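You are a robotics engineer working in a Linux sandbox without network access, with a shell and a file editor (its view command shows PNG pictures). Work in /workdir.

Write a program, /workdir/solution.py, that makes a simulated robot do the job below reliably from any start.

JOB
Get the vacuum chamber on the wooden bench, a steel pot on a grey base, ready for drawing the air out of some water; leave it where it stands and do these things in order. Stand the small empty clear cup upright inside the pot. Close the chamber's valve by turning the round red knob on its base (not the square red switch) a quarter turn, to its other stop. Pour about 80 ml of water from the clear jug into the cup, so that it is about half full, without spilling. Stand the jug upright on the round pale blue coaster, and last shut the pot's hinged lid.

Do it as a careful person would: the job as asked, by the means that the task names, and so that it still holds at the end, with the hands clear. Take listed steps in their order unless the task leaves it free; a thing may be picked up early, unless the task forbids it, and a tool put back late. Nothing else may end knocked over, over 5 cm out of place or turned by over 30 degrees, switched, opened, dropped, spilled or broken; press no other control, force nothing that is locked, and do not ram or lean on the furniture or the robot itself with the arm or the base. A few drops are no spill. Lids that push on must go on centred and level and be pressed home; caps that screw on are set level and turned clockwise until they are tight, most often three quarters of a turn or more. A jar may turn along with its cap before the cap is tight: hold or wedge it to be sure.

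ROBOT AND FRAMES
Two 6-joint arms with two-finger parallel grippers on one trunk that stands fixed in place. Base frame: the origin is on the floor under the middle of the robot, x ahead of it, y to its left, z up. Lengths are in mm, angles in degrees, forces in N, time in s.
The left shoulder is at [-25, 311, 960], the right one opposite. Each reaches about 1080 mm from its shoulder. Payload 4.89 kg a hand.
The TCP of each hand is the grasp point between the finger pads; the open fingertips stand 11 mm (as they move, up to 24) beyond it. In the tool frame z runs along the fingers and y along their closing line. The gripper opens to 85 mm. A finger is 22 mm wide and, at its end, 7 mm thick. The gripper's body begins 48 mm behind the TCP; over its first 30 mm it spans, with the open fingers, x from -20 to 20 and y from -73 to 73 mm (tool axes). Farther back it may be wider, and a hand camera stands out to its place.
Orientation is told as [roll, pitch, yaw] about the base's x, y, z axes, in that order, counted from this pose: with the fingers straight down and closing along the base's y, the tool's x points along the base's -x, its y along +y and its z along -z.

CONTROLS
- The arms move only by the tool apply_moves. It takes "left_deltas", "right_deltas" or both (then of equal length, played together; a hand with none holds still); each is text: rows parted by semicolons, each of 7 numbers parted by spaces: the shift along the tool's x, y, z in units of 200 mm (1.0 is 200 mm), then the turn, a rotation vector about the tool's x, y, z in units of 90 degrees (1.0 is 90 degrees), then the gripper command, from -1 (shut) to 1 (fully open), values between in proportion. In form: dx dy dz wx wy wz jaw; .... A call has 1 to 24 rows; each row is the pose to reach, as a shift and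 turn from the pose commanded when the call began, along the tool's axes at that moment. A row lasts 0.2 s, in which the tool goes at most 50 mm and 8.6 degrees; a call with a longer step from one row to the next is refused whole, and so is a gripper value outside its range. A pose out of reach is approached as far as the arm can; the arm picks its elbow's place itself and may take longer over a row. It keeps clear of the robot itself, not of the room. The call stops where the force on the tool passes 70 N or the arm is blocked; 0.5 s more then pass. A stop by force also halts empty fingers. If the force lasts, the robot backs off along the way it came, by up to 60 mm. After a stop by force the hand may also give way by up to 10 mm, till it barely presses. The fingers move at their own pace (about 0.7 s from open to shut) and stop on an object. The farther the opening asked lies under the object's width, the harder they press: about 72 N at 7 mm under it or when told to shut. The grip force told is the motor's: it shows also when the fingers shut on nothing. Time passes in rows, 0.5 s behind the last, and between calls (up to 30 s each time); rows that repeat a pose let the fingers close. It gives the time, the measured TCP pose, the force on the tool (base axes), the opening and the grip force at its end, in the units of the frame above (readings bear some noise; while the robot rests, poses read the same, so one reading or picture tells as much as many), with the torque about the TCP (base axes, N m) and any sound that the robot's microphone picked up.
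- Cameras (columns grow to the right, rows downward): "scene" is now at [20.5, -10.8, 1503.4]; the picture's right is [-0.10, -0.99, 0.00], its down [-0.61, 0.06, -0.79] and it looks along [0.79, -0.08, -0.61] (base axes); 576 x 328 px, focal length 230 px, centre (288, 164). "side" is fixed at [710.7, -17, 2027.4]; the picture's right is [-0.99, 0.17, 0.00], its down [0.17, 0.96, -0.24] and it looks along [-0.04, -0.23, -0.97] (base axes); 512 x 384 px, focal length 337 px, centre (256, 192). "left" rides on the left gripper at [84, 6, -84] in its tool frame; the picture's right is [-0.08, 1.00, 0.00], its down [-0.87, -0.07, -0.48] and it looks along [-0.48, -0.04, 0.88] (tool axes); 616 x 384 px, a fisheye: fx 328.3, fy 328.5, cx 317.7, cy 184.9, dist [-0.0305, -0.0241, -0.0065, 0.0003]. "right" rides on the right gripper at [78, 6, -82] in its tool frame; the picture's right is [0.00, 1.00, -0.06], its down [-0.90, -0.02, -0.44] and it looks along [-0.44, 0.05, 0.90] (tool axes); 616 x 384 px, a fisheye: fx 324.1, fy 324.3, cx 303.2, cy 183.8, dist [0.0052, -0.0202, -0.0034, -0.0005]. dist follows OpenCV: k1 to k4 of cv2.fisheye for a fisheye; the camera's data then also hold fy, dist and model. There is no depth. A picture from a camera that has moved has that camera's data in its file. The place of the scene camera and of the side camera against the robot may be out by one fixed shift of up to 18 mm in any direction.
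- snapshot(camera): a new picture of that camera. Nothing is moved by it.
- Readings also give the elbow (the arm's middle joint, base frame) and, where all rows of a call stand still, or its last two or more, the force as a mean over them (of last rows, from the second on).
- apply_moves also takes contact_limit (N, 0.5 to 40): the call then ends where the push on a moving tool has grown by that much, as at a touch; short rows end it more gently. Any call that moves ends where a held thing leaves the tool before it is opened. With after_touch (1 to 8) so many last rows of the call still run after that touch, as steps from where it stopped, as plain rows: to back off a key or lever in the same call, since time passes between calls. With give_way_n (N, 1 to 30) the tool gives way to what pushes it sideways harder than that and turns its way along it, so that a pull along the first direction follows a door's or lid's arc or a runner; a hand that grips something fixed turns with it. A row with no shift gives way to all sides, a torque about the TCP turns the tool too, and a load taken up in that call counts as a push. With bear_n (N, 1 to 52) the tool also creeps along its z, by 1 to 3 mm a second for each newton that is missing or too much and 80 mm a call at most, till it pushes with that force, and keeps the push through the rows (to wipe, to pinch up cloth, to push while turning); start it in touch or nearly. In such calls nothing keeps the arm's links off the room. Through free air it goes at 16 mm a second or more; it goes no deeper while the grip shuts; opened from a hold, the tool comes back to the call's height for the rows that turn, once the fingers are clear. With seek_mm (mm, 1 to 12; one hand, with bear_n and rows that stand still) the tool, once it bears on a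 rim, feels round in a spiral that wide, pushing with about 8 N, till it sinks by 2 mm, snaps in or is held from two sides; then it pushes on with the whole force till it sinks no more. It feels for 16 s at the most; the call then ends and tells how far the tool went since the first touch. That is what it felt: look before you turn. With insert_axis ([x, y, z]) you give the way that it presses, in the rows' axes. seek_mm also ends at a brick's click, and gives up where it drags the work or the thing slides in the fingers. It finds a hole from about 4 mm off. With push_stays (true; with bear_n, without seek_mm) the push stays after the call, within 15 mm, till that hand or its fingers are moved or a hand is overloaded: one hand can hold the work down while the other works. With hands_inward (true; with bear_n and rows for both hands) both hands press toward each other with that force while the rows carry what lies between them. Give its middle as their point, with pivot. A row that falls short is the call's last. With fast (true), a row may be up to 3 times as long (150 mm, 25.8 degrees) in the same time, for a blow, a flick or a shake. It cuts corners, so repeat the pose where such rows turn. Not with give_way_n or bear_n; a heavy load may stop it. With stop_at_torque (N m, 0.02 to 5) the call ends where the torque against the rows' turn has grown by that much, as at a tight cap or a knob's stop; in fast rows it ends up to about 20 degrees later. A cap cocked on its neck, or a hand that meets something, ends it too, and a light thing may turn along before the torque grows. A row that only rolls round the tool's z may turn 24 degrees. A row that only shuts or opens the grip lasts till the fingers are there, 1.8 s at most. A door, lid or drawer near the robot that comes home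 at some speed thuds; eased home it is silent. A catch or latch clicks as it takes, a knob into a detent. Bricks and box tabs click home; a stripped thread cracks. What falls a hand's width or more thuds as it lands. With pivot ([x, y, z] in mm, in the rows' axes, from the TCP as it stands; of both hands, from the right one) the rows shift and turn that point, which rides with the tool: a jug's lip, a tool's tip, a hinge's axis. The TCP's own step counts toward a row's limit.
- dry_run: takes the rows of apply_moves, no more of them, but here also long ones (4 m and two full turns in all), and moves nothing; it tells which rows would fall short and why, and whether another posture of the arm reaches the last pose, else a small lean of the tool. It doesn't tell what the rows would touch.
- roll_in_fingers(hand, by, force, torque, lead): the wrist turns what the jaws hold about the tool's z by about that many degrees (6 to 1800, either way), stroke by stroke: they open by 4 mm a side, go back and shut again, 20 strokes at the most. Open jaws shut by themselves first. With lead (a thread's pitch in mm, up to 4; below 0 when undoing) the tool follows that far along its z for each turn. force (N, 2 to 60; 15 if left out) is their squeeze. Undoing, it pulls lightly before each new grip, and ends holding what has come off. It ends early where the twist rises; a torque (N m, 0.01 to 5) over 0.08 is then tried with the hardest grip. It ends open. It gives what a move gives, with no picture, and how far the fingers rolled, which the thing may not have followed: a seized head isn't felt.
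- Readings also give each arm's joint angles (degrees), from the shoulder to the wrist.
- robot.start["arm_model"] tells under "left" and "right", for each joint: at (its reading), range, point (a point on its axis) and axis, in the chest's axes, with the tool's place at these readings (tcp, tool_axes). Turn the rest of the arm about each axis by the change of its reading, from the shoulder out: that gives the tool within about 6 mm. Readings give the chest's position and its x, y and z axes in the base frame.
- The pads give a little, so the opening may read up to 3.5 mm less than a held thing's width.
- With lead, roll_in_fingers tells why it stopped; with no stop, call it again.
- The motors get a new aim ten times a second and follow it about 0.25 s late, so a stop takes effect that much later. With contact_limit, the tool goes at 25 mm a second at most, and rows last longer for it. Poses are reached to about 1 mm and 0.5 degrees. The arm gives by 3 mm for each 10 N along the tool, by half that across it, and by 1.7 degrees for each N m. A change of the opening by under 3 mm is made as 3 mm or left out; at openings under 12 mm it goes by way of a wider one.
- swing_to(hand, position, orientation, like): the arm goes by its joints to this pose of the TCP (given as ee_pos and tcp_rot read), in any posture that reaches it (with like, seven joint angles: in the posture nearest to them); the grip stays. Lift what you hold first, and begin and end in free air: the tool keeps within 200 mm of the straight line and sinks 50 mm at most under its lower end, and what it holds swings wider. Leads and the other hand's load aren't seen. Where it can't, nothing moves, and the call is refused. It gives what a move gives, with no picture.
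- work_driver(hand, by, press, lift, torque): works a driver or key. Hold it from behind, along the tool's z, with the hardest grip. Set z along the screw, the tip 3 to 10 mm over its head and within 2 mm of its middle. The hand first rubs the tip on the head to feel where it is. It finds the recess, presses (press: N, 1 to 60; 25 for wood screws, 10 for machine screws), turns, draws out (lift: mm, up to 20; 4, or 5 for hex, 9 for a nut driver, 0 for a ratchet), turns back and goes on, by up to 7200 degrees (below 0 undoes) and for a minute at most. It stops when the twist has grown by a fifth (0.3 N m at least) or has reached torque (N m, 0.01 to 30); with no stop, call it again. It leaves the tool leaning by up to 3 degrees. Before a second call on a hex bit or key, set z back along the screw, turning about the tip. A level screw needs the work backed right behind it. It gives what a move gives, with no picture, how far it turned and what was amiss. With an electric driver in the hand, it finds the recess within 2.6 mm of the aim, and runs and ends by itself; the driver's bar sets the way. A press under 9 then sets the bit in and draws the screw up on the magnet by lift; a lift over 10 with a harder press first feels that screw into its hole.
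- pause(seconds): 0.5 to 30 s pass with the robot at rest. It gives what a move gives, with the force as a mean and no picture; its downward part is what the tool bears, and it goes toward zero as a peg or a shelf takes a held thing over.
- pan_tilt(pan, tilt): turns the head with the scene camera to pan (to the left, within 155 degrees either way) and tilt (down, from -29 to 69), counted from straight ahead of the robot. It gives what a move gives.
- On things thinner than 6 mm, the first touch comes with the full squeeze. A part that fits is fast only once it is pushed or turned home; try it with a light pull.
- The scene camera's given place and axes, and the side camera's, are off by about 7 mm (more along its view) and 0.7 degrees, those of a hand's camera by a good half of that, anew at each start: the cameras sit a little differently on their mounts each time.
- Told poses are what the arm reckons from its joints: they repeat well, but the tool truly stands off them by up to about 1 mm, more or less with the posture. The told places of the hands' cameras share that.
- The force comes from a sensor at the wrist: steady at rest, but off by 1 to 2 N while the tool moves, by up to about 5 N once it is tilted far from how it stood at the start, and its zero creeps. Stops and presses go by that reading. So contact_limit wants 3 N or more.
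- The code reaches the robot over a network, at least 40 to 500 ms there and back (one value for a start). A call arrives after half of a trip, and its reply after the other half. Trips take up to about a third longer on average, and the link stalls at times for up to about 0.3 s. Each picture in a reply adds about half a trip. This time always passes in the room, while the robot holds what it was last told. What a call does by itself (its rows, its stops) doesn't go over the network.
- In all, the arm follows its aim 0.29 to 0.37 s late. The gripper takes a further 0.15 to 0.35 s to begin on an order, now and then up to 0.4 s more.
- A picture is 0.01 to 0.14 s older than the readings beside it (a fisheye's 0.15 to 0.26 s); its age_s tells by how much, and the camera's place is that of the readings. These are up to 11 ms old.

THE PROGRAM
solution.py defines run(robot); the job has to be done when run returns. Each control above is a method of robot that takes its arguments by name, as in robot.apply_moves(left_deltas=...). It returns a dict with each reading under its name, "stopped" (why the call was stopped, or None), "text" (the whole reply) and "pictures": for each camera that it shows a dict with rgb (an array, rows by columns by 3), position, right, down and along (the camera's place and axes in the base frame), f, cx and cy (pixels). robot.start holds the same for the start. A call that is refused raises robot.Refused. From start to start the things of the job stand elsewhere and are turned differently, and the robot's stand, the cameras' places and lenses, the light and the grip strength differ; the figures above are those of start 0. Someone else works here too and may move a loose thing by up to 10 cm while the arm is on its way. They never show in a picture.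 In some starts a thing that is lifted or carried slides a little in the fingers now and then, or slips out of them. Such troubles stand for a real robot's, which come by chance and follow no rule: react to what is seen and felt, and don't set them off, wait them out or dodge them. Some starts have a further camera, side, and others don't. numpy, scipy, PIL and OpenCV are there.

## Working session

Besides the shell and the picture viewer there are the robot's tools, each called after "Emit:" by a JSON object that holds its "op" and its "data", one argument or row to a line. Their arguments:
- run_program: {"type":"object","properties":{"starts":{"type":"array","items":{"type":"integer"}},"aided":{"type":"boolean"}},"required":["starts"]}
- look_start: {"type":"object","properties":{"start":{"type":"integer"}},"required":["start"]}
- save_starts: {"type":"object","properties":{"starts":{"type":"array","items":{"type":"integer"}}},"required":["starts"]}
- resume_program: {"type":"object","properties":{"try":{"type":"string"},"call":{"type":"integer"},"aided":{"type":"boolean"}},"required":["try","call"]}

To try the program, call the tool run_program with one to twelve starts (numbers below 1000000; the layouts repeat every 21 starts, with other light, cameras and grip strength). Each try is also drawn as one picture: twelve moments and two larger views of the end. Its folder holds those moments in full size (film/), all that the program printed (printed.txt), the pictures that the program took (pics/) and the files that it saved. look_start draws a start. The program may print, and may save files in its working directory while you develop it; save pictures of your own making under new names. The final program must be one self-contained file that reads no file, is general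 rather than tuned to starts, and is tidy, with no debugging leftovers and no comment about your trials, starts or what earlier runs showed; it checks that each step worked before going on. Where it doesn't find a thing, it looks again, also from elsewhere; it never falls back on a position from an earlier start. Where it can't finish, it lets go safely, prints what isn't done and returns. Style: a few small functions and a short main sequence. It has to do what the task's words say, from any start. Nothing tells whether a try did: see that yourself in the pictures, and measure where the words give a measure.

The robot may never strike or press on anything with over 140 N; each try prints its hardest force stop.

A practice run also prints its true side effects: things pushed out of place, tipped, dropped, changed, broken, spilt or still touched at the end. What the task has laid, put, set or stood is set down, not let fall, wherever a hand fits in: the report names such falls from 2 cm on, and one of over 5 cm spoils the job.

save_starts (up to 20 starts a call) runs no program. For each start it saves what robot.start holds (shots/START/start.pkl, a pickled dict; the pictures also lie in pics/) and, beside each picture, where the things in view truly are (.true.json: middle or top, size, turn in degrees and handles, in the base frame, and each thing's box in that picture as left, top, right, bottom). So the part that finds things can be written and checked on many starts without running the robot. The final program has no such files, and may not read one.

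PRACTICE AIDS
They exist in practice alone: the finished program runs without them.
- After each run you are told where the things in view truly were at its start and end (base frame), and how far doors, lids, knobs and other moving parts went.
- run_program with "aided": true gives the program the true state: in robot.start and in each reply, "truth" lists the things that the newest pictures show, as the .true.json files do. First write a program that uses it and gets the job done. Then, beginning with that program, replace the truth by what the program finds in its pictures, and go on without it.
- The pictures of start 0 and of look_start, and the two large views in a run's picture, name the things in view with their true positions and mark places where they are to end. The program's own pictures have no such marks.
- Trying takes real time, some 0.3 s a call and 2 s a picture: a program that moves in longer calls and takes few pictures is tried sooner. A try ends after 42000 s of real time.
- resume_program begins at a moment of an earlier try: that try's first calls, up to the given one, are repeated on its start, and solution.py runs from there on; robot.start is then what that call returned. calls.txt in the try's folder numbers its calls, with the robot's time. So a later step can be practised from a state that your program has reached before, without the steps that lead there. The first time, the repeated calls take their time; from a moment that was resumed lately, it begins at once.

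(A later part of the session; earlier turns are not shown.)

```bash
cd /workdir && head -c 29000 src/50_steps.py
```

```text
# ---------------------------------------------------------------- the steps

def spot_chamber(bench):
    """Finds the chamber roughly with the head's camera."""
    picture = bench.robot.snapshot(camera='scene')['pictures']['scene']
    for pan, tilt in [(0, 45), (30, 45), (-30, 45), (0, 62), (60, 45), (-60, 45), (0, 30)]:
        bench.chamber = find_chamber(picture)
        if bench.chamber is not None:
            return
        bench.robot.pan_tilt(pan=pan, tilt=tilt)
        picture = bench.robot.snapshot(camera='scene')['pictures']['scene']
    raise Failed('the chamber is nowhere to be seen')


def measure_chamber(bench):
    """Sees the pot's rim with each hand turned several ways. That gives its place and the cameras' errors."""
    rows, seen = [np.c_[np.zeros((6, 3)), np.eye(6) / 8]], [np.zeros(6)]
    for hand, roll in product(bench.hands, (-110, 0, 110)):
        rim, hand.camera_error = spot(bench.chamber, POT_TOP * Z), np.zeros(3)
        outward = bearing(rim - SHOULDER * [1, hand.side, 1])
        views = bench.views([hand], rim, [220, 270], (25, 55), outward + np.arange(-30, 31, 15), [roll])
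        chamber = find_rim(bench.look(*views[0]), bench.chamber) if views else None
        if chamber is not None:
            bench.chamber = chamber
            rows.append(np.hstack([np.eye(3)] + [hand.pose[:3, :3] * (hand is which) for which in bench.hands]))
            seen.append(chamber[:3, 3])
    if len(seen) < 5:
        raise Failed("the pot's rim is not seen well enough")
    middle, *errors = np.linalg.lstsq(np.vstack(rows), np.concatenate(seen), rcond=None)[0].reshape(3, 3)
    bench.chamber[:3, 3] = middle
    for hand, error in zip(bench.hands, errors):
        hand.camera_error = error


def survey(bench):
    spot_chamber(bench)
    measure_chamber(bench)
    bench.locate(bench.jug)


def cup_way(bench, grip, swing):
    """The cup's frames from its stand to just over the pot's floor, with the knuckles in the middle of the pot."""
    here, there = bench.cup.frame, bench.chamber @ turn(Z, swing) @ shift(34 * grip[:3, 2] * [1, 1, 0])
    return np.array([here, shift(190 * Z) @ here, shift(190 * Z) @ there, shift((POT_FLOOR + 18) * Z) @ there])


def plan_cup(bench):
    def way_in(heading, lean):
        return np.array([shift(CUP_GRIP * Z) @ pointing(heading, lean) @ shift(-back * Z) for back in (100, 42, 0)])

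    def cost(hand, heading, lean, swing):
        way, obstacles = way_in(heading, lean), bench.obstacles(hand, but=cup)
        return (strain(hand.side, cup.frame @ way, obstacles, OPEN) + abs(lean) / 40 + abs(swing) / 900
                + strain(hand.side, cup_way(bench, way[-1], swing) @ way[-1], obstacles, cup.release_gap,
                         moved_balls(np.linalg.inv(way[-1]), cup.balls)))

    cup = bench.cup
    options = ranked(cost, bench.hands, COMPASS, (0, 12, -12, 22, -22, 32), (0, 45, -45, 90, -90))
    hand, heading, lean, swing = first(options, 'bring the cup into the pot')
    return hand, way_in(heading, lean), swing


def stand_cup(bench):
    """Brings the cup into the pot, unless it is there already, and sees that it stands upright in it."""
    cup = bench.cup
    if cup.frame is None or np.hypot(*(cup.frame - bench.chamber)[:2, 3]) > POT_RADIUS:
        bench.locate(cup)
        hand, way_in, swing = bench.take(cup, lambda: plan_cup(bench))
        frames = cup_way(bench, way_in[-1], swing)
        hand.carry(frames[1:])
        hand.set_down(shift(-18 * Z) @ frames[-1])
    if bench.sight(cup, bench.chamber @ shift(POT_FLOOR * Z), 40, slant=25) is None:
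        raise Failed('the cup is not seen upright in the pot')


def knob_pose(bench, lean, twist, back=0):
    return bench.chamber @ shift(KNOB - 10 * X) @ turn(X, twist) @ pointing(0, lean) @ shift(-(16 + back) * Z)


def close_valve(bench):
    """Turns the knob anticlockwise, stroke by stroke, until its stop is felt."""
    def cost(hand, lean, middle):
        way = [knob_pose(bench, lean, middle + twist, back) for twist, back in [(0, 90), (0, 0), (20, 0), (-20, 0)]]
        return strain(hand.side, way, bench.obstacles(hand), 30) + abs(lean - 30) / 200 + abs(middle) / 50

    hand, lean, middle = first(ranked(cost, bench.hands, (15, 20, 25, 30, 35, 40, 50), (0, 10, -10)), 'reach the knob')
    bench.travel(hand, knob_pose(bench, lean, middle, 90))
    for back in (90, 60, 120):
        hand.move(knob_pose(bench, lean, middle, back))
        chamber = find_knob(hand.picture(), bench.chamber)
        if chamber is not None:
            break
    else:
        raise Failed('the knob is not seen')
    bench.chamber, hand.gap = chamber, 30
    hand.move(knob_pose(bench, lean, middle, 30), stride=15)
    if hand.move(knob_pose(bench, lean, middle), stride=4, contact_limit=7):
        raise Failed('the fingers met something on their way to the knob')
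    for _ in range(5):
        hand.move(*[knob_pose(bench, lean, middle + twist) for twist in (0, 10, 20)])
        hand.set_gap(16)
        if not hand.holds():
            raise Failed('the fingers missed the knob')
        start = hand.pose
        stiff = hand.move(*[knob_pose(bench, lean, middle + twist) for twist in range(15, -21, -5)],
                          swivel=2.1, stop_at_torque=0.25)
        bench.knob_turned += np.degrees(np.arccos(np.clip(start[:3, 1] @ hand.pose[:3, 1], -1, 1)))
        if stiff and bench.knob_turned > 85:
            break
        hand.set_gap(30)
    else:
        raise Failed("the knob's stop is not felt")
    axle = bench.chamber @ shift(KNOB)
    hand.set_gap(19)
    hand.move(axle @ turn(X, -4) @ np.linalg.inv(axle) @ hand.pose, swivel=1)
    hand.set_gap(30)
    hand.move(hand.pose @ shift(-40 * Z), knob_pose(bench, lean, middle, 90), stride=25)


def jug_way_in(stations, heading, lean):
    """The tool's poses in the jug's frame, from two looks at its rim to the grip."""
    looking = pointing(0, min(lean, 15))
    views = [shift(JUG_TOP * Z) @ looking @ shift(-CAMERA - 190 * SIGHT), shift([-35, 0, JUG_TOP + 30]) @ looking]
    return turn(Z, heading) @ (views + [shift([-far, 0, high]) @ pointing(0, lean) for far, high in stations])


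def grip_strain(bench, hand, way_in, stand):
    """The strain of gripping or leaving the jug at a stand, where it also has to be clear of the resting arm."""
    balls = moved_balls(stand, bench.jug.balls)
    crowding = np.exp((balls[:, 3] - hand.at_rest(balls[:, :3])).max() / 10)
    return crowding + strain(hand.side, stand @ way_in, bench.obstacles(hand, but=bench.jug), OPEN)


def jug_strain(bench, hand, way_in, frames):
    """The strain of gripping the jug where the frames begin, and of carrying it through them."""
    gripping = grip_strain(bench, hand, way_in, frames[0])
    if gripping == np.inf:
        return gripping
    obstacles, load = bench.obstacles(hand, but=bench.jug), moved_balls(np.linalg.inv(way_in[-1]), bench.jug.balls)
    length = between(frames[1:] @ way_in[2], frames[:-1] @ way_in[2]).sum()
    return gripping + strain(hand.side, frames @ way_in[-1], obstacles, OPEN, load) + length / 1500


def tilted_jug(bench, heading, tilt):
    """The jug with its lip over the cup, as low as the pot's rim allows."""
    frame = bench.cup.frame @ turn(Z, heading) @ shift(-LIP_SHORT * X)
    to_rim = POT_RADIUS + (frame - bench.chamber)[:3, 3] @ frame[:3, 0]
    height = POT_TOP - POT_FLOOR + 26 + to_rim / np.tan(np.radians(tilt))
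    return frame @ shift(height * Z) @ turn(Y, tilt) @ shift(-LIP)


def peeking_jug(bench, grip, heading):
    """The tilted jug, raised and rolled so that the camera of the hand that holds it sees past it into the cup."""
    side = np.sign(grip[1, 2])
    aim = turn(Z, heading + 15 * side) @ turn(Y, CARRY_TILT) @ turn(Z, -22 * side)
    return bench.cup.frame @ shift(45 * Z) @ aim @ shift(-spot(grip, CAMERA + PEEK * [1, -side, 1]))


def low_way(stand, goal, angle):
    """The jug's frames from its stand to the goal's place, while it turns by the angle."""
    return np.array([shift((goal - stand)[:3, 3] * part) @ stand @ turn(Z, angle * part) for part in np.linspace(0, 1, 13)])


def jug_way(bench, stand, entry, heading):
    """The jug's frames from a stand to the pot. It goes low and upright to the chamber's side, comes in tilted with
    its spout at the entry angle, and swings round the cup to the heading."""
    stand_here = np.linalg.inv(bench.chamber) @ stand
    beside = bench.chamber @ shift(BESIDE * [1, np.sign(stand_here[1, 3]), 1])
    low = shift(30 * Z) @ low_way(stand, beside, wrapped(entry - bearing(stand_here[:, 0])))
    high = shift(40 * Z) @ [tilted_jug(bench, swing, CARRY_TILT) for swing in np.linspace(entry, heading, 7)]
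    aside = (spot(low[-1], 85 * Z) - spot(high[0], 85 * Z)) * [1, 1, 0]
    return np.array([stand, shift(14 * Z) @ stand, *low, shift(aside) @ high[0], *high, shift(-40 * Z) @ high[-1]])


def way_from_pot(bench, hand, way_in, course):
    """The jug's frames from the pot onto the coaster, or back to its stand if the grip doesn't allow that."""
    def frames(facing):
        return jug_way(bench, bench.coaster.frame @ shift(COASTER_TOP * Z) @ turn(Z, facing), *course)

    options = ranked(lambda facing: jug_strain(bench, hand, way_in, frames(facing)), range(0, 360, 10))
    return (frames(*options[0]) if options else jug_way(bench, bench.jug.frame, *course))[::-1]


def pour_plans(bench, stand):
    """Each plan is a hand, its way in, and the jug's course: its entry angle and its heading."""
    def course(heading, late):
        return heading - late * wrapped(heading + bearing(bench.chamber[:, 0]) - bearing(stand[:, 0])), heading

    def cost(grip, heading, late):
        hand, way_in = grips[grip]
        frames = [*jug_way(bench, stand, *course(heading, late)), peeking_jug(bench, way_in[-1], heading),
                  *[tilted_jug(bench, heading, tilt) for tilt in np.linspace(CARRY_TILT, LAST_TILT, 4)]]
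        return jug_strain(bench, hand, way_in, np.array(frames))

    grips = [(hand, jug_way_in(THROUGH_LOOP, side, POUR_LEAN)) for hand in bench.hands for side in (90, -90)]
    grips = [grip for grip in grips if grip_strain(bench, *grip, stand) < np.inf]
    for grip, heading, late in ranked(cost, range(len(grips)), range(-110, 111, 10), (0, 0.5, 1)):
        yield *grips[grip], course(heading, late)


def moving_plans(bench, place, angles):
    """Each plan is a hand, its way in from above, and the jug's frames to the place, turning by one of the angles."""
    def frames(angle):
        way = low_way(bench.jug.frame, place, angle)
        return np.array([way[0], *shift(19 * Z) @ way, way[-1]])

    def cost(hand, heading, lean, angle):
        way_in, way = jug_way_in(FROM_ABOVE, heading, lean), frames(angle)
        return jug_strain(bench, hand, way_in, way) + grip_strain(bench, hand, way_in, way[-1]) + abs(lean) / 50

    for hand, heading, lean, angle in ranked(cost, bench.hands, (0, 20, -20, 180, 150, -150), (0, 15, -15), angles):
        yield hand, jug_way_in(FROM_ABOVE, heading, lean), frames(angle)


def turning_plans(bench):
    """Plans that turn the jug, on the spot if that will do, so that a hand can take it for pouring."""
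    jug = bench.jug.frame
    places = [low_way(jug, bench.chamber @ shift(stand), 0)[-1] for stand in JUG_STANDS]
    places = sorted((place for place in places if between(place, bench.coaster.frame) > 105), key=partial(between, jug))
    for place, leeway, angle in product([jug, *places], (12, 5), sorted(range(-180, 181, 10), key=abs)):
        if all(any(pour_plans(bench, place @ turn(Z, angle + error))) for error in (-leeway, leeway)):
            yield from moving_plans(bench, place, [angle])


def move_jug(bench, plans):
    """Moves the upright jug just over the bench, feeling after each stretch that the hand still bears it."""
    hand, _, frames = bench.take(bench.jug, lambda: first(plans(), 'move the jug'))
    frames, unloaded = bench.jug.frame @ np.linalg.inv(frames[0]) @ frames, hand.reading('force')[2]
    for stretch in np.array_split(frames[1:-1], 7):
        hand.carry(stretch)
        if unloaded - hand.reading('force')[2] < bench.jug.weight / 3:
            raise Failed('the jug has slid down in the fingers')
    hand.set_down(frames[-1])
    bench.locate(bench.jug)


def fill_cup(bench, hand, heading):
    """Tips the jug a little farther each time and looks into the cup in between, until the cup holds enough."""
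    def tip(start, end):
        hand.move(*[tilted_jug(bench, heading, angle) @ hand.grip for angle in np.linspace(start, end, 5)], swivel=1.5)

    tilt, gap, ready = bench.safe_tilt, hand.reading('finger_gap'), hand.pose
    while bench.missing > CLOSE_ML:
        if hand.reading('finger_gap') < gap - 2:
            raise Failed('the jug is sliding out of the fingers')
        if tilt > LAST_TILT + 8:
            raise Failed(f'{bench.missing:.0f} ml are still missing with the jug tipped all the way')
        tip(CARRY_TILT, tilt)
        bench.robot.pause(seconds=2.5)
        tip(tilt, CARRY_TILT)
        hand.move(peeking_jug(bench, hand.grip, heading) @ hand.grip, stride=7, swivel=3)
        bench.missing = min(bench.missing, WANTED_ML - water_in_cup(hand.picture(), bench.cup.frame))
        hand.move(ready, stride=7, swivel=3)
        bench.safe_tilt = tilt - 3
        tilt += np.clip(bench.missing / ML_PER_DEGREE, 0.5, 3)


def pour_water(bench):
    """Fills the cup half, and brings the jug to the coaster in the same grip."""
    jug = bench.jug
    if bench.missing <= CLOSE_ML:
        return
    for thing in (bench.coaster, jug):
        bench.locate(thing)
    if not any(pour_plans(bench, jug.frame)):
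        move_jug(bench, lambda: turning_plans(bench))
    hand, way_in, course = bench.take(jug, lambda: first(pour_plans(bench, jug.frame), 'pour from the jug'))
    there, back = jug_way(bench, jug.frame, *course), way_from_pot(bench, hand, way_in, course)
    hand.carry(there[1:])
    fill_cup(bench, hand, heading=course[1])
    hand.carry(back[1:-1])
    hand.set_down(back[-1])


def stand_jug(bench):
    """Sees that the jug stands on the coaster, and sets it there if it doesn't."""
    def goal():
        return bench.coaster.frame @ shift(COASTER_TOP * Z)

    bench.locate(bench.jug)
    for _ in range(3):
        if between(bench.jug.frame, goal()) < 14 and bench.jug.frame[2, 3] > goal()[2, 3] - 4:
            return
        bench.sight(bench.coaster, bench.coaster.frame, NEAR)
        move_jug(bench, lambda: moving_plans(bench, goal(), range(-90, 91, 30)))
    raise Failed('the jug does not stay on the coaster')


def shut_lid(bench):
    """Hooks the fingertips behind the lid's top edge, leads it down, and presses it home by its handle."""
    def arc(heading, lean, on_lid, on_tool, openings):
        places = [spot(shift(HINGE) @ turn(Y, opening), on_lid) for opening in openings]
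        return [bench.chamber @ shift(place) @ pointing(heading, lean) @ shift(-np.array(on_tool)) for place in places]

    def leading(*aim):
        way = arc(*aim, LID_EDGE, [11, 0, 24], range(106, 9, -6))
        return [shift(45 * Z) @ way[0], *way, way[-1] @ shift(-55 * Z)]

    def cost(hand, heading, lean):
        return strain(hand.side, leading(heading, lean), bench.obstacles(hand, 'lid'), 14) + abs(heading) / 50 + lean / 100

    hand, *aim = first(ranked(cost, bench.hands, (0, 15, -15, 30, -30), (25, 35, 45)), 'reach the lid')
    above, behind, *down = leading(*aim)
    over, shut, beyond = arc(*aim, LID_HANDLE, [0, 0, 28.5], (16, 0, -4))
    hand.gap = 14
    bench.travel(hand, above)
    if hand.move(behind, stride=5, contact_limit=6):
        raise Failed('the fingers met something on their way behind the lid')
    hand.move(*down, over, stride=10)
    for force in (8, 20, 40):
        if hand.move(beyond, stride=2.5, contact_limit=force) and between(hand.pose, shut) < 4:
            return
    raise Failed('the lid is not felt lying on the rim')


def attempt(bench, step, tries=4):
    """Does a step, beginning anew with clear hands after a mishap. Tells whether it was done."""
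    for failures in range(tries):
        try:
            if failures:
                bench.clear_hands()
            step(bench)
            return True
        except (Failed, bench.robot.Refused) as mishap:
            print(f'{step.__name__}: {mishap}')
    return False


def run(robot):
    bench = Bench(robot)
    steps = [survey, stand_cup, close_valve, pour_water, stand_jug, shut_lid]
    while steps and attempt(bench, steps[0]):
        steps.pop(0)
    attempt(bench, Bench.clear_hands)
    print('Not done: ' + ', '.join(step.__name__.replace('_', ' ') for step in steps) if steps else 'All done.')
```

```bash
cd /workdir && cat dev/log.py dev/mock.py dev/mk.sh dev/lg.sh dev/sl.py dev/data.py dev/env.py dev/sub.py dev/g2.py dev/tl.py
```

```text
# ================= development logging
import pickle, sys, traceback, time
DEV = dict(T={}, pics=[], t=0)
def true_frames():
    T = DEV['T']
    if 'mixing cup' not in T: return {}
    z = T['vacuum chamber pot']['top'][2] - 56; a = T['vacuum chamber pot']['yaw'] + 90
    fr = lambda p, dz, a: shift([p[0], p[1], p[2] - dz]) @ turn(Z, a)
    return dict(chamber=fr(T['vacuum chamber pot']['top'], 56, a), cup=fr(T['mixing cup']['centre'], 35, a),
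                jug=fr(T['water jug']['centre'], 84, T['water jug']['yaw'] + 180) @ shift(19.2*X), coaster=fr(T['resin coaster']['centre'], 4, a))
class Spy:
    def __init__(s, robot):
        s.r, s.start, s.Refused, s.was = robot, robot.start, robot.Refused, {}; s.note(robot.start); s.f = open('log.txt', 'w'); s.n = 0
    def note(s, rep):
        out = ''
        for t in rep.get('truth', []):
            DEV['T'][t['name']] = t
            if t['name'] in ('mixing cup', 'water jug', 'resin coaster', 'vacuum chamber vent valve dial', 'vacuum chamber lid'):
                v = t['now'] if 'now' in t else ([int(x) for x in t['centre']], t['yaw'], t.get('tilt'))
                if s.was.get(t['name']) != v: out += f" {t['name'].split()[-1]}={v}"
                s.was[t['name']] = v
        return out
    def __getattr__(s, name):
        def call(**k):
            t0 = time.time(); rep = getattr(s.r, name)(**k); ch = s.note(rep); s.n += 1
            st = [f.name for f in traceback.extract_stack() if f.name not in ('call', 'move', 'attempt', '<lambda>')]; st = '>'.join(st[len(st) - st[::-1].index('run'):])
            h = 'left' if 'left_deltas' in k else 'right' if 'right_deltas' in k else None; DEV['t'] = rep.get('time', DEV['t'])
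            line = f"{s.n} t={DEV['t']} ({time.time() - t0:.0f}s) {st} {name if not h else h[0]} { {a: b for a, b in k.items() if 'deltas' not in a} or ''}"
            if h: line += f" {rep[h + '_ee_pos']} {rep[h + '_tcp_rot']} F{rep[h + '_force']} gap {rep[h + '_finger_gap']}/{rep[h + '_grasp_force']}"
            if name == 'pause': line += f" {rep.get('left_mean force')} {rep.get('right_mean force')}"
            extra = {a: str(v)[:90] for a, v in rep.items() if not a.startswith(('left_', 'right_', 'chest', 'head', 'left joints', 'right joints')) and a not in ('text', 'time', 'stopped', 'truth', 'pictures')}
            print(line, (extra or '') if name != 'snapshot' else f"pic{len(DEV['pics'])}", ch, file=s.f, flush=True)
            if name == 'snapshot':
                hands = {x.name: x.pose for x in DEV['bench'].hands}
                DEV['pics'].append({**rep['pictures'][k['camera']], 'cam': k['camera'], 'tag': st, 'true': true_frames(), 'truth': dict(DEV['T']), 'pose': hands, 'errors': {x.name: x.camera_error for x in DEV['bench'].hands}})
            return rep
        return call
def stub(n):
    def f(p, g, reach):
        F = true_frames()[n]
        if n != 'jug': F[:3, :3] = g[:3, :3]
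        return F if between(F, g) < reach and DEV['T'][{'cup': 'mixing cup', 'jug': 'water jug', 'coaster': 'resin coaster'}[n]].get('tilt', 0) < 10 else None
    return f
def spied(name, f):
    def g(picture, *a):
        t0 = time.time(); r = f(picture, *a); DEV['pics'][-1].setdefault('calls', []).append((name, a, r))
        v = r if np.ndim(r) < 2 else np.r_[r[:3, 3], bearing(r[:, 0])]
        O = dict(cup=CUP_RIM, jug=JUG_RIM, coaster=COASTER_EDGE, rim=POT_RIM).get(name.split('_')[-1])
        if O and np.ndim(r) == 2: v = np.r_[v, round(100 * O.match(picture, r).mean())]
        print('   ', name, None if v is None else np.round(v, 1).tolist(), f'{time.time() - t0:.1f}s', file=DEV['spy'].f, flush=True); return r
    return g
_run, _init = run, Bench.__init__
def _spy_init(self, robot): _init(self, robot); DEV['bench'] = self
Bench.__init__ = _spy_init
def run(robot):
    G = globals()
    for n in ('find_cup', 'find_jug', 'find_coaster', 'find_chamber', 'find_rim', 'find_knob', 'water_in_cup'): G[n] = spied(n, G[n])
    DEV['spy'] = Spy(robot)
    try: _run(DEV['spy'])
    finally: pickle.dump(DEV['pics'], open('pics.pkl', 'wb')); print('camera errors', [h.camera_error.round(1).tolist() for h in DEV['bench'].hands])
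attempt.__defaults__ = (2,)
_locate = Bench.locate
def _dev_locate(self, thing):
    if DEV['T'].get('water jug', {}).get('tilt', 0) > 80: raise RuntimeError('jug tipped')
    _locate(self, thing)
Bench.locate = _dev_locate
"""Kinematic stand-in for the robot: checks the planner on all layouts."""
import sys,time; sys.path.insert(0,'/workdir/dev')
from truth import truth,start
import glob
for f in sorted(glob.glob('/workdir/src/[1245]*.py')): exec(compile(open(f).read(),f,'exec'))
def frames(s):
    T=truth(s); z=T['mixing cup']['foot_top_z'][0]; a=T['vacuum chamber pot']['yaw']+90
    fr=lambda p,a: shift([p[0],p[1],z])@turn(Z,a)
    return dict(chamber=fr(T['vacuum chamber pot']['top'],a),cup=fr(T['mixing cup']['centre'],a),jug=fr(T['water jug']['centre'],T['water jug']['yaw']+180)@shift(19.2*X),coaster=fr(T['resin coaster']['centre'],a))
class Robot:
    class Refused(Exception): pass
    def __init__(s,n):
        s.start=start(n); s.r=dict(s.start); s.t=0; s.P={h:Hand(s,h,1).pose for h in('left','right')}; s.held=None; s.worst=(99,'')
    def apply_moves(s,**k):
        h='left' if 'left_deltas' in k else 'right'; rows=np.array([r.split() for r in k[h+'_deltas'].split(';')],float); P0=s.P[h]
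        D=shift(rows[-1,:3]*200); D[:3,:3]=Rotation.from_rotvec(rows[-1,3:6]*90,degrees=True).as_matrix(); P=s.P[h]=P0@D
        if k.get('contact_limit')==8: P=s.P[h]=sys._getframe(2).f_locals['shut']
        gap=(rows[-1,6]+1)*42.5; s.t+=.2*len(rows)+.9; fn=sys._getframe(2).f_code.co_name; g={60:65,16:20.5,66:80}.get(round(gap))
        name={60:'cup',66:'jug'}.get(round(gap))
        if name and not s.held: s.held=(h,name,np.linalg.inv(P)@W[name])
        if s.held and s.held[0]==h:
            if name: W[name]=P@s.held[2]
            else: W[s.held[1]][2,3]=W['chamber'][2,3]; s.held=None
        if fn=='travel':
            L=sys._getframe(2).f_locals; way=sys._getframe(1).f_locals['part']; b=robot_balls(L['hand'].side,joints_for(L['hand'].side,way),gap)
            c=[(d(b[...,:3])-b[...,3]).min() for d in L['obstacles']]; s.worst=min(s.worst,(round(min(c)),f'{np.argmin(c)} {sys._getframe(3).f_code.co_name}'))
        s.r={**s.r,h+'_ee_pos':P[:3,3].copy(),h+'_tcp_rot':Rotation.from_matrix(P[:3,:3]*[-1,1,-1]).as_euler('xyz',degrees=True),h+'_finger_gap':g or gap,h+'_grasp_force':30 if g else 0,h+'_force':[0,0,-9*(fn=='carry')],
             'stopped':'touch' if 'stop_at_torque' in k or (fn=='set_down' and 'contact_limit' in k) or k.get('contact_limit')==8 else None}
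        return s.r
    def pause(s,seconds): s.t+=seconds; return s.r
    def snapshot(s,camera): s.t+=1; return {'pictures':{camera:{'position':np.zeros(3)}}}
def finder(n):
    def f(p,g,reach):
        F=W[n].copy(); F[2,3]=g[2,3] if n!='jug' else W['chamber'][2,3]+8*(between(W['jug'],W['coaster'])<40)
        if n!='jug': F[:3,:3]=g[:3,:3]
        return F if between(F,g)<(reach or 8) else None
    return f
find_cup,find_jug,find_coaster=map(finder,('cup','jug','coaster'))
find_chamber=lambda p:W['chamber'].copy(); find_rim=lambda p,r:W['chamber'].copy(); find_held_jug=lambda p,f:f; find_knob=lambda p,c:c
def fill_cup(b,h,heading): g=h.grip; b.missing=0; LOG.append('=> %s%s h %d turned %d moved %d peek %d'%(h.name[0],'+-'[int(g[1,2]<0)],heading,bearing((np.linalg.inv(J0)@h.way_back[-1])[:,0]),between(J0,h.way_back[-1]),between(h.pose,peeking_jug(b,g,heading)@g)))
_ranked=ranked
def ranked(cost,*ch):
    r=_ranked(cost,*ch); fn=sys._getframe(1).f_code.co_name
    if fn=='pour_plans' and sys._getframe(2).f_code.co_name=='first': LOG.append('late %s (%.1f/%d)'%(r[0][2],cost(*r[0]),len(r)) if r else 'NONE')
    elif not r and fn not in('routes','pour_plans','moving_plans') and sys._getframe(2).f_code.co_name!='pourings': LOG.append('no '+fn+'<'+sys._getframe(2).f_code.co_name)
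    return r
attempt.__defaults__=(1,)
if __name__=='__main__':
  for s in eval(sys.argv[1]):
    W=frames(s%21); LOG=[]; r=Robot(s%21); t=time.time(); rng=np.random.default_rng(s)
    if s>=100:
        A,B=frames(rng.integers(21)),frames(rng.choice([6,11,12,15]) if s%3==0 else rng.integers(21)); C=shift([*rng.uniform(-60,60,2),0])@B['chamber']@turn(Z,rng.uniform(-8,8)); C[0,3]=np.clip(C[0,3],360,850)
        W={k:C@np.linalg.inv(A['chamber'])@F for k,F in A.items()}; W['jug']=W['jug']@turn(Z,rng.uniform(0,360)); LOG.append(f'pot@{C[:2,3].round()}/{bearing(C[:,0]):.0f}')
    if 21<=s<100 or s>=100 and s%4==0:
        n=rng.choice(['cup','jug','jug','coaster'])
        while 1:
            F=shift(spot(turn(Z,rng.uniform(0,360)),rng.uniform(50,100)*X))@W[n]@turn(Z,rng.uniform(-30,30)*(n=='jug')); l=(np.linalg.inv(W['chamber'])@F)[:3,3]
            if l[0]>-120 and abs(l[1])>150+30*(n=='jug') and (n=='cup' or between(F,W['jug' if n=='coaster' else 'coaster'])>105): break
        W[n]=F; LOG.append(f'{n}@{l[:2].round()}')
    print=lambda *a:LOG.extend(a); J0=W['jug'].copy()
    try: run(r)
    except Failed as e: LOG.append('FAILED '+str(e))
    del print; LOG=list(dict.fromkeys(LOG))
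    print(s,'t',round(r.t),'cpu',round(time.time()-t),r.worst,*LOG,flush=True)
#!/bin/bash
cd /workdir; (python3 dev/mock.py "range($1,$2,2)" > dev/o1.txt 2>&1 &  python3 dev/mock.py "range($1+1,$2,2)" > dev/o2.txt 2>&1; wait); sort -n dev/o1.txt dev/o2.txt | sed 's/ All done.//; s/plan_c://g; s/pour_p://g'| cut -c1-330
#!/bin/bash
# lg.sh run from to
awk -v a=$2 -v b=$3 '/^[0-9]/{n=$1} n>=a+0 && n<=b+0' runs/$1/log.txt | grep -v " snapshot .*pic[0-9]* *$" | sed "s/'stopped in row \([0-9]*\) ([a-z]* hand)': /STOP\1 /; s/the force on the tool changed by as much as was asked[^}]*/touch/; s/{'camera': //; s/'contact_limit': /cl/; s/ ([0-9]*s)//; s/\.[0-9]\([],]\)/\1/g; s/, /,/g; s/pour_water>//; s/  */ /g" | cut -c1-${4:-200} | head -${5:-60}
"""slide events of the held jug: time since grip, call, slide in tool axes, gravity in tool axes"""
from env import *
import re
for d in sorted(sum([glob.glob('/workdir/runs/'+a) for a in sys.argv[1:]],[])):
    out=[]; held=False
    for l in open(d+'/log.txt'):
        m=re.match(r'(\d+) t=(\S+) \S+ (\S+) ([lr]) .*?(\[.*?\]) (\[.*?\]) F\[.*?\] gap (\S+)/(\S+)',l); j=re.search(r'jug=(\(.*?\))',l)
        if j: c,yaw,tilt=eval(j[1])
        if m:
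            T=shift(eval(m[5])); T[:3,:3]=Rotation.from_euler('xyz',eval(m[6]),degrees=True).as_matrix()*[-1,1,-1]; gap=float(m[7]); t=float(m[2]); k=m[3].split('>')[-1][0]
            now=float(m[8])>8 and gap>70
            if now and not held: t0=t; p0=spot(np.linalg.inv(T),np.array(c,float)); out.append(f'\n   [{gap}/{float(m[8]):.0f}N]')
            if held and not now: out.append(f'end {t-t0:.0f}')
            held=now
        elif ' pause ' in l: k='P'
        else: continue
        if held and j:
            p=spot(np.linalg.inv(T),np.array(c,float))
            if np.linalg.norm(p-p0)>1.7: out.append(f"{t-t0:.0f}s{k}({p[0]-p0[0]:.0f},{p[2]-p0[2]:.0f}|g{-T[2,0]:.1f},{-T[2,2]:.1f}){gap}")
            p0=p
    print(d.split('/')[-1],' '.join(out))
import pickle,glob,sys
sys.path.insert(0,'/workdir/dev')
from mont import mont
def calls(name,pat='01[1-9]*'):
    for d in sorted(glob.glob('/workdir/runs/'+pat)):
        try: P=pickle.load(open(d+'/pics.pkl','rb'))
        except FileNotFoundError: continue
        for i,p in enumerate(P):
            if d.split('/')[-1]<'013' and 'jug' in p['true']: p['true']['jug'][:3,3]-=3.3*p['true']['jug'][:3,0]
            for n,a,r in p.get('calls',[]):
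                if n==name: p['id']=f"{d.split('/')[-1].replace('_start','/')}:{i}"; yield p,a,r
import sys,glob,time; sys.path.insert(0,'/workdir/dev')
from data import *
for f in sorted(glob.glob('/workdir/src/[123]*.py')): exec(compile(open(f).read(),f,'exec'))
np.set_printoptions(suppress=True,linewidth=200,precision=2)
def crop(p,P,mm,im=None):
    c=project(p,P); r=int(mm*p['f']/np.linalg.norm(P-p['position']))
    return cv2.getRectSubPix(p['rgb'] if im is None else im,(2*r,2*r),tuple(map(float,c)))
def label(im,t,size=None):
    im=cv2.resize(np.ascontiguousarray(im),size or im.shape[1::-1],interpolation=cv2.INTER_CUBIC)
    if im.ndim==2: im=np.dstack([im]*3)
    cv2.putText(im,t,(3,13),0,.42,(255,0,0),1,cv2.LINE_AA); return im
from truth import truth,start
def frames(s):
    T=truth(s); z=T['mixing cup']['foot_top_z'][0]; a=T['vacuum chamber pot']['yaw']+90
    fr=lambda p,a: shift([p[0],p[1],z])@turn(Z,a)
    return dict(chamber=fr(T['vacuum chamber pot']['top'],a),cup=fr(T['mixing cup']['centre'],a),jug=fr(T['water jug']['centre'],T['water jug']['yaw']+180)@shift(19.2*X),coaster=fr(T['resin coaster']['centre'],a))
def sub(f,*pairs):
    s=open(f).read()
    for a,b in pairs:
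        assert a in s,(f,a); s=s.replace(a,b)
    open(f,'w').write(s)
def swap(f,a,b,new):
    s=open(f).read(); i=s.index(a); j=s.index(b,i) if b else len(s)
    open(f,'w').write(s[:i]+new+s[j:])
from env import *
ims=[]
for run in ('019_start14','019_start16','019_start0','019_start18'):
    C=list(calls('water_in_cup',run))[-5:]
    for p,a,r in C: ims.append(label(crop(p,spot(a[0],45*Z),80),f"{p['id']} {r:.0f}",(280,280)))
mont(ims,5,'/workdir/pics/w.png')
"""tool tilt at each pour, and water readings"""
from env import *
import re
for d in sorted(sum([glob.glob('/workdir/runs/'+a) for a in sys.argv[1:]],[])):
    out=[]; tilt_cmd=50; poured=0
    for l in open(d+'/log.txt'):
        m=re.match(r'(\d+) t=(\S+) \S+ (\S+) ([lr]) .*?(\[.*?\]) (\[.*?\]) F\[.*?\] gap (\S+)/(\S+)',l); j=re.search(r'jug=(\(.*?\))',l)
        if j: c,yaw,tilt=eval(j[1])
        if m:
            T=shift(eval(m[5])); T[:3,:3]=Rotation.from_euler('xyz',eval(m[6]),degrees=True).as_matrix()*[-1,1,-1]; gap=m[7]; h=m[4]
            if 'grasp' in m[3]: up=T[2,:3]
        if ' pause ' in l:
            F=eval(re.findall(r'\[.*?\]',l)[h=='r'])
            out.append(f'| {tilt_cmd:.1f}{np.degrees(np.arccos(T[2,:3]@up))-tilt_cmd:+.1f} ({tilt}) {F[2]:.2f}')
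        if 'water_in_cup' in l:
            v=float(l.split()[1]); out.append(f'{v:.0f}ml'); g=max(v-poured,0); poured+=g
            tilt_cmd+=min(2.5,(0.6*(80-poured)+4-.3*g)/12.5)
    print(d.split('/')[-1],' '.join(out[5:]))
```

```bash
cd /workdir && ls runs/020_start14 runs/020_start14/film && nproc && free -g && cat shots/0/pics/*scene*.true.json | head -80
```

```text
runs/020_start14:
calls.txt
film
film.png
log.txt
pics
pics.pkl
printed.txt
solution.py

runs/020_start14/film:
00_0s.png
01_23s.png
02_42s.png
03_70s.png
04_90s.png
05_117s.png
06_139s.png
07_175s.png
08_210s.png
09_267s.png
10_321s.png
11_397s.png
2
               total        used        free      shared  buff/cache   available
Mem:               3           0           3           0           0           3
Swap:              0           0           0
{"time_s": 0.0, "things": [{"name": "mixing cup", "centre": [718.0, -675.0, 837.0], "size": [66.0, 64.0, 70.0], "yaw": -37.0, "tilt": 0, "foot_top_z": [802.0, 872.0], "box": [413, 162, 433, 183]}, {"name": "vacuum chamber pot", "top": [780.0, -223.0, 858.0], "size": [120.0, 120.0], "yaw": -91.0}, {"name": "vacuum chamber vent valve dial", "centre": [659.0, -289.0, 827.0], "handles": [[658.0, -289.0, 827.0]], "moves": "turns", "axis": [1.0, -0.02, 0.0], "pivot": [669.0, -289.0, 827.0], "now": 90.0, "shut_open": [0.0, 90.0], "box": [337, 188, 343, 194]}, {"name": "water jug", "centre": [756.0, 139.0, 886.0], "size": [140.0, 95.0, 168.0], "yaw": 168.0, "tilt": 0, "foot_top_z": [802.0, 970.0], "handles": [[693.0, 152.0, 908.0]], "box": [222, 147, 248, 191]}, {"name": "resin coaster", "centre": [682.0, -49.0, 806.0], "size": [90.0, 90.0, 8.0], "yaw": -96.0, "tilt": 0, "foot_top_z": [802.0, 810.0], "box": [271, 187, 292, 204]}, {"name": "vacuum chamber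 lid", "centre": [879.0, -225.0, 1050.0], "handles": [[917.0, -225.0, 1100.0]], "moves": "turns", "axis": [0.02, 1.0, 0.0], "pivot": [870.0, -225.0, 959.0], "now": 95.0, "shut_open": [0.0, 95.0], "box": [297, 98, 338, 137]}]}
```

```bash
cd /workdir/dev && python3 sl.py '019*' '020*' && ./lg.sh 020_start14 1 400 230 400 | grep -n -E "approach|grasp" | tail -20
```

```text
Traceback (most recent call last):
  File "/workdir/dev/sl.py", line 12, in <module>
    if now and not held: t0=t; p0=spot(np.linalg.inv(T),np.array(c,float)); out.append(f'\n   [{gap}/{float(m[8]):.0f}N]')
                                                                 ^
NameError: name 'c' is not defined
```

View /workdir/runs/020_start0/film.png

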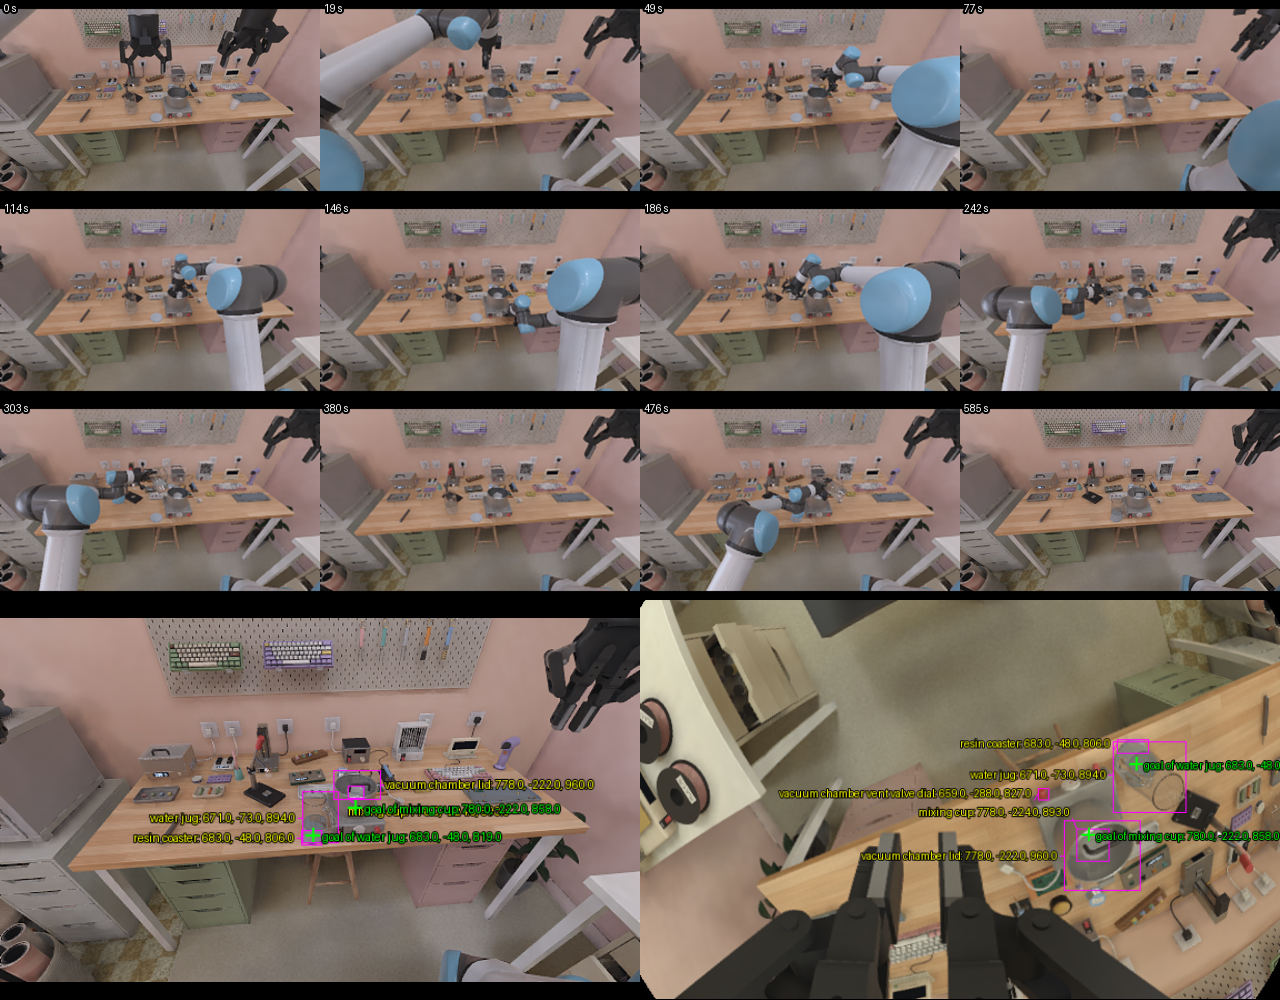

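```bash
cd /workdir/dev && for r in 019_start14 019_start16 019_start18 019_start29 020_start0 020_start14 020_start16 020_start17 020_start18 020_start29; do python3 sl.py $r 2>&1 | tail -4; done; ./lg.sh 020_start14 1 400 230 400 | grep -E "approach|grasp|find_jug" | tail -20
```

```text
019_start14 
   [79.1/33N] end 17 
   [84.0/33N] 14sc(4,1|g0.8,0.3)83.3 37sf(1,5|g0.5,0.7)82.3 52sf(3,2|g0.5,0.7)82.1 176st(3,4|g0.7,0.3)80.7 200sc(2,-1|g0.7,0.2)80.5 end 231 
   [78.9/33N] 4sc(1,20|g-0.0,1.0)79.1 14ss(-0,-7|g0.0,1.0)78.9 end 16
019_start16 
   [83.5/70N] 33sf(6,2|g0.5,0.7)82.4 202st(5,2|g0.7,0.2)80.9 end 263
019_start18 
   [84.1/30N] 5sc(14,5|g0.9,0.3)80.8 14sc(1,2|g0.9,0.3)80.5 101sf(-1,7|g0.5,0.7)79.9 153sf(-5,15|g0.5,0.7)77.9 250sc(1,3|g0.7,0.3)76.9 297sc(0,2|g0.7,0.2)76.0 369sc(-0,3|g0.7,0.2)74.9 384sc(1,1|g0.7,0.3)74.3 413sc(6,-4|g0.7,0.2)73.6 end 426
019_start29 
020_start0 
   [80.0/71N] 32sc(1,4|g0.6,0.2)78.9 38st(0,1|g0.6,0.2)78.0 57sf(1,3|g0.6,0.2)76.4 84sc(1,3|g0.9,0.3)75.7 end 92 
   [80.5/72N] 95st(1,3|g0.6,0.2)79.1 114sc(0,3|g0.6,0.2)78.0 end 135
020_start14 
   [80.0/33N] end 22 
   [78.0/33N] end 44
020_start16 
   [80.0/70N] end 124 
   [80.0/71N] 37st(-1,-2|g0.6,0.2)80.0 40sf(-0,6|g0.5,0.5)78.9 44sf(-2,5|g0.6,0.2)77.1 end 75
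  File "/workdir/dev/sl.py", line 12, in <module>
    if now and not held: t0=t; p0=spot(np.linalg.inv(T),np.array(c,float)); out.append(f'\n   [{gap}/{float(m[8]):.0f}N]')
                                                                 ^
NameError: name 'c' is not defined
020_start18 
   [80.8/30N] 74sf(1,3|g0.5,0.5)80.5 122sc(1,4|g0.6,0.2)79.2 132sc(1,3|g0.9,0.3)77.9 end 145
  File "/workdir/dev/sl.py", line 12, in <module>
    if now and not held: t0=t; p0=spot(np.linalg.inv(T),np.array(c,float)); out.append(f'\n   [{gap}/{float(m[8]):.0f}N]')
                                                                 ^
NameError: name 'c' is not definedawk: fatal: cannot open file `runs/020_start14/log.txt' for reading: No such file or directory
```

```bash
cd /workdir && dev/lg.sh 020_start14 1 400 230 400 | grep -E "approach|grasp|find_jug" | tail -22; echo; dev/lg.sh 020_start17 1 400 200 400 | grep -E "grasp|fill_cup|water_in" | tail -30;  grep -c "jug=" runs/020_start17/log.txt
```

```text
77 t=203.1 move_jug>take>approach l {cl6} [372,435,994] [-0,-0,-66] F[-0,0,-0] gap 85.1/0.2 
 find_jug [385,404,797,-86,96] 0.1s
79 t=206.2 move_jug>take>approach l {cl6} [374,432,948] [0,0,-66] F[-0,0,-0] gap 85.1/0.1 
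80 t=208.5 move_jug>take>approach l {cl6} [386,403,947] [0,-0,-66] F[-1,0,-0] gap 85.1/0.1 
81 t=210.1 move_jug>take>grasp>set_gap l [386,403,947] [0,-0,-66] F[0,0,-0] gap 80.0/33.2 jug=([385,423,880],93,0)
 find_jug [386,403,796,13,100] 0.6s
 find_jug [386,404,796,12,100] 0.6s
 find_jug [385,406,797,12,100] 0.1s
100 t=259.6 take>approach l {cl6} [378,441,996] [0,-15,-77] F[-0,-0,-0] gap 85.1/0.1 
 find_jug [385,406,797,12,67] 0.1s
102 t=264.0 take>approach l {cl6} [367,484,933] [-1,-69,-76] F[-2,-1,1] gap 85.1/0.1 
103 t=267.0 take>approach l {cl6} [377,436,919] [0,-70,-77] F[-1,-0,1] gap 85.1/0.0 
104 t=269.0 take>approach l {cl6} [385,407,924] [0,-70,-78] F[-2,-1,-0] gap 85.1/0.0 jug=([372,391,879],-163,0)
105 t=271.5 take>grasp>set_gap l [386,407,924] [0,-69,-78] F[-2,-1,-1] gap 78.0/33.1 jug=([371,385,880],-163,0)
 find_jug None 0.5s
 find_jug None 0.7s
 find_jug None 0.5s
 find_jug None 0.9s
 find_jug None 0.4s
 find_jug None 0.4s
 find_jug None 0.6s
 find_jug None 0.7s

119 t=329.8 fill_cup l [344,11,1085] [55,-30,19] F[1,-1,-8] gap 80.2/68.0 jug=([303,33,1068],134,51)
 water_in_cup 0.0 0.1s
121 t=333.0 fill_cup l [314,47,1040] [73,-37,8] F[0,-2,-8] gap 80.2/67.7 jug=([274,74,1028],148,51)
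122 t=335.3 fill_cup>tip l [317,45,1032] [79,-28,5] F[1,-1,-7] gap 80.2/67.5 jug=([276,73,1028],145,61)
123 t=338.5 fill_cup pause {'seconds': 2.5} [0.91,-1.57,-8.04] [0.28,-0.95,0.45] jug=([275,73,1028],145,61)
124 t=340.8 fill_cup>tip l [313,46,1040] [73,-37,8] F[1,-1,-8] gap 80.2/67.8 jug=([273,73,1028],148,51)
125 t=343.6 fill_cup l [345,11,1085] [55,-30,19] F[0,-1,-8] gap 80.2/67.9 jug=([304,33,1067],134,51)
 water_in_cup 0.0 0.1s
127 t=346.9 fill_cup l [314,47,1040] [73,-36,8] F[1,-1,-8] gap 80.2/68.1 jug=([274,74,1028],149,52)
128 t=349.7 fill_cup>tip l [318,44,1031] [80,-25,4] F[0,-2,-8] gap 80.2/67.6 jug=([276,72,1030],143,64)
129 t=352.9 fill_cup pause {'seconds': 2.5} [0.75,-2.14,-8.54] [0.23,-0.82,0.14] 
130 t=355.8 fill_cup>tip l [314,45,1040] [73,-37,8] F[0,-2,-9] gap 80.2/68.0 jug=([274,73,1028],148,51)
131 t=358.6 fill_cup l [344,11,1086] [55,-30,19] F[1,-1,-8] gap 80.2/67.8 jug=([304,33,1068],134,51)
132 t=358.6 fill_cup>picture snapshot 'left'} pic27 jug=([304,34,1068],134,51)
 water_in_cup 0.0 0.1s
133 t=361.9 fill_cup l [314,47,1039] [73,-37,7] F[1,-1,-8] gap 80.2/67.6 jug=([274,75,1027],148,52)
134 t=365.1 fill_cup>tip l [319,45,1029] [81,-23,4] F[0,-1,-8] gap 80.2/67.9 jug=([278,72,1030],141,67)
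135 t=368.3 fill_cup pause {'seconds': 2.5} [0.89,-1.83,-8.06] [0.64,-0.75,-0.22] jug=([277,72,1030],141,67)
136 t=371.4 fill_cup>tip l [314,46,1040] [73,-37,8] F[0,-1,-8] gap 80.2/67.7 jug=([274,73,1028],148,52)
137 t=374.4 fill_cup l [345,11,1085] [55,-30,19] F[1,-1,-8] gap 79.9/67.5 jug=([304,35,1066],132,51)
138 t=374.4 fill_cup>picture snapshot 'left'} pic28 jug=([303,35,1066],132,51)
 water_in_cup 39.7 0.0s
139 t=377.7 fill_cup l [313,46,1040] [73,-37,8] F[0,-1,-7] gap 79.9/67.7 jug=([274,76,1027],145,51)
140 t=381.1 fill_cup>tip l [321,44,1028] [82,-20,4] F[1,-2,-8] gap 79.9/67.7 jug=([280,74,1030],134,69)
141 t=384.3 fill_cup pause {'seconds': 2.5} [1.19,-2.25,-8.03] [0.73,-0.87,0.23] 
142 t=387.7 fill_cup>tip l [314,46,1040] [73,-37,8] F[1,-1,-7] gap 79.9/67.4 jug=([275,75,1027],145,51)
143 t=390.6 fill_cup l [344,11,1084] [55,-30,19] F[1,-1,-7] gap 79.9/67.7 jug=([304,35,1065],132,51)
144 t=390.6 fill_cup>picture snapshot 'left'} pic29 jug=([304,35,1066],132,51)
 water_in_cup 78.5 0.0s
145 t=393.8 fill_cup l [314,47,1040] [74,-37,8] F[1,-1,-7] gap 79.9/68.1 jug=([274,76,1027],146,51)
52
```

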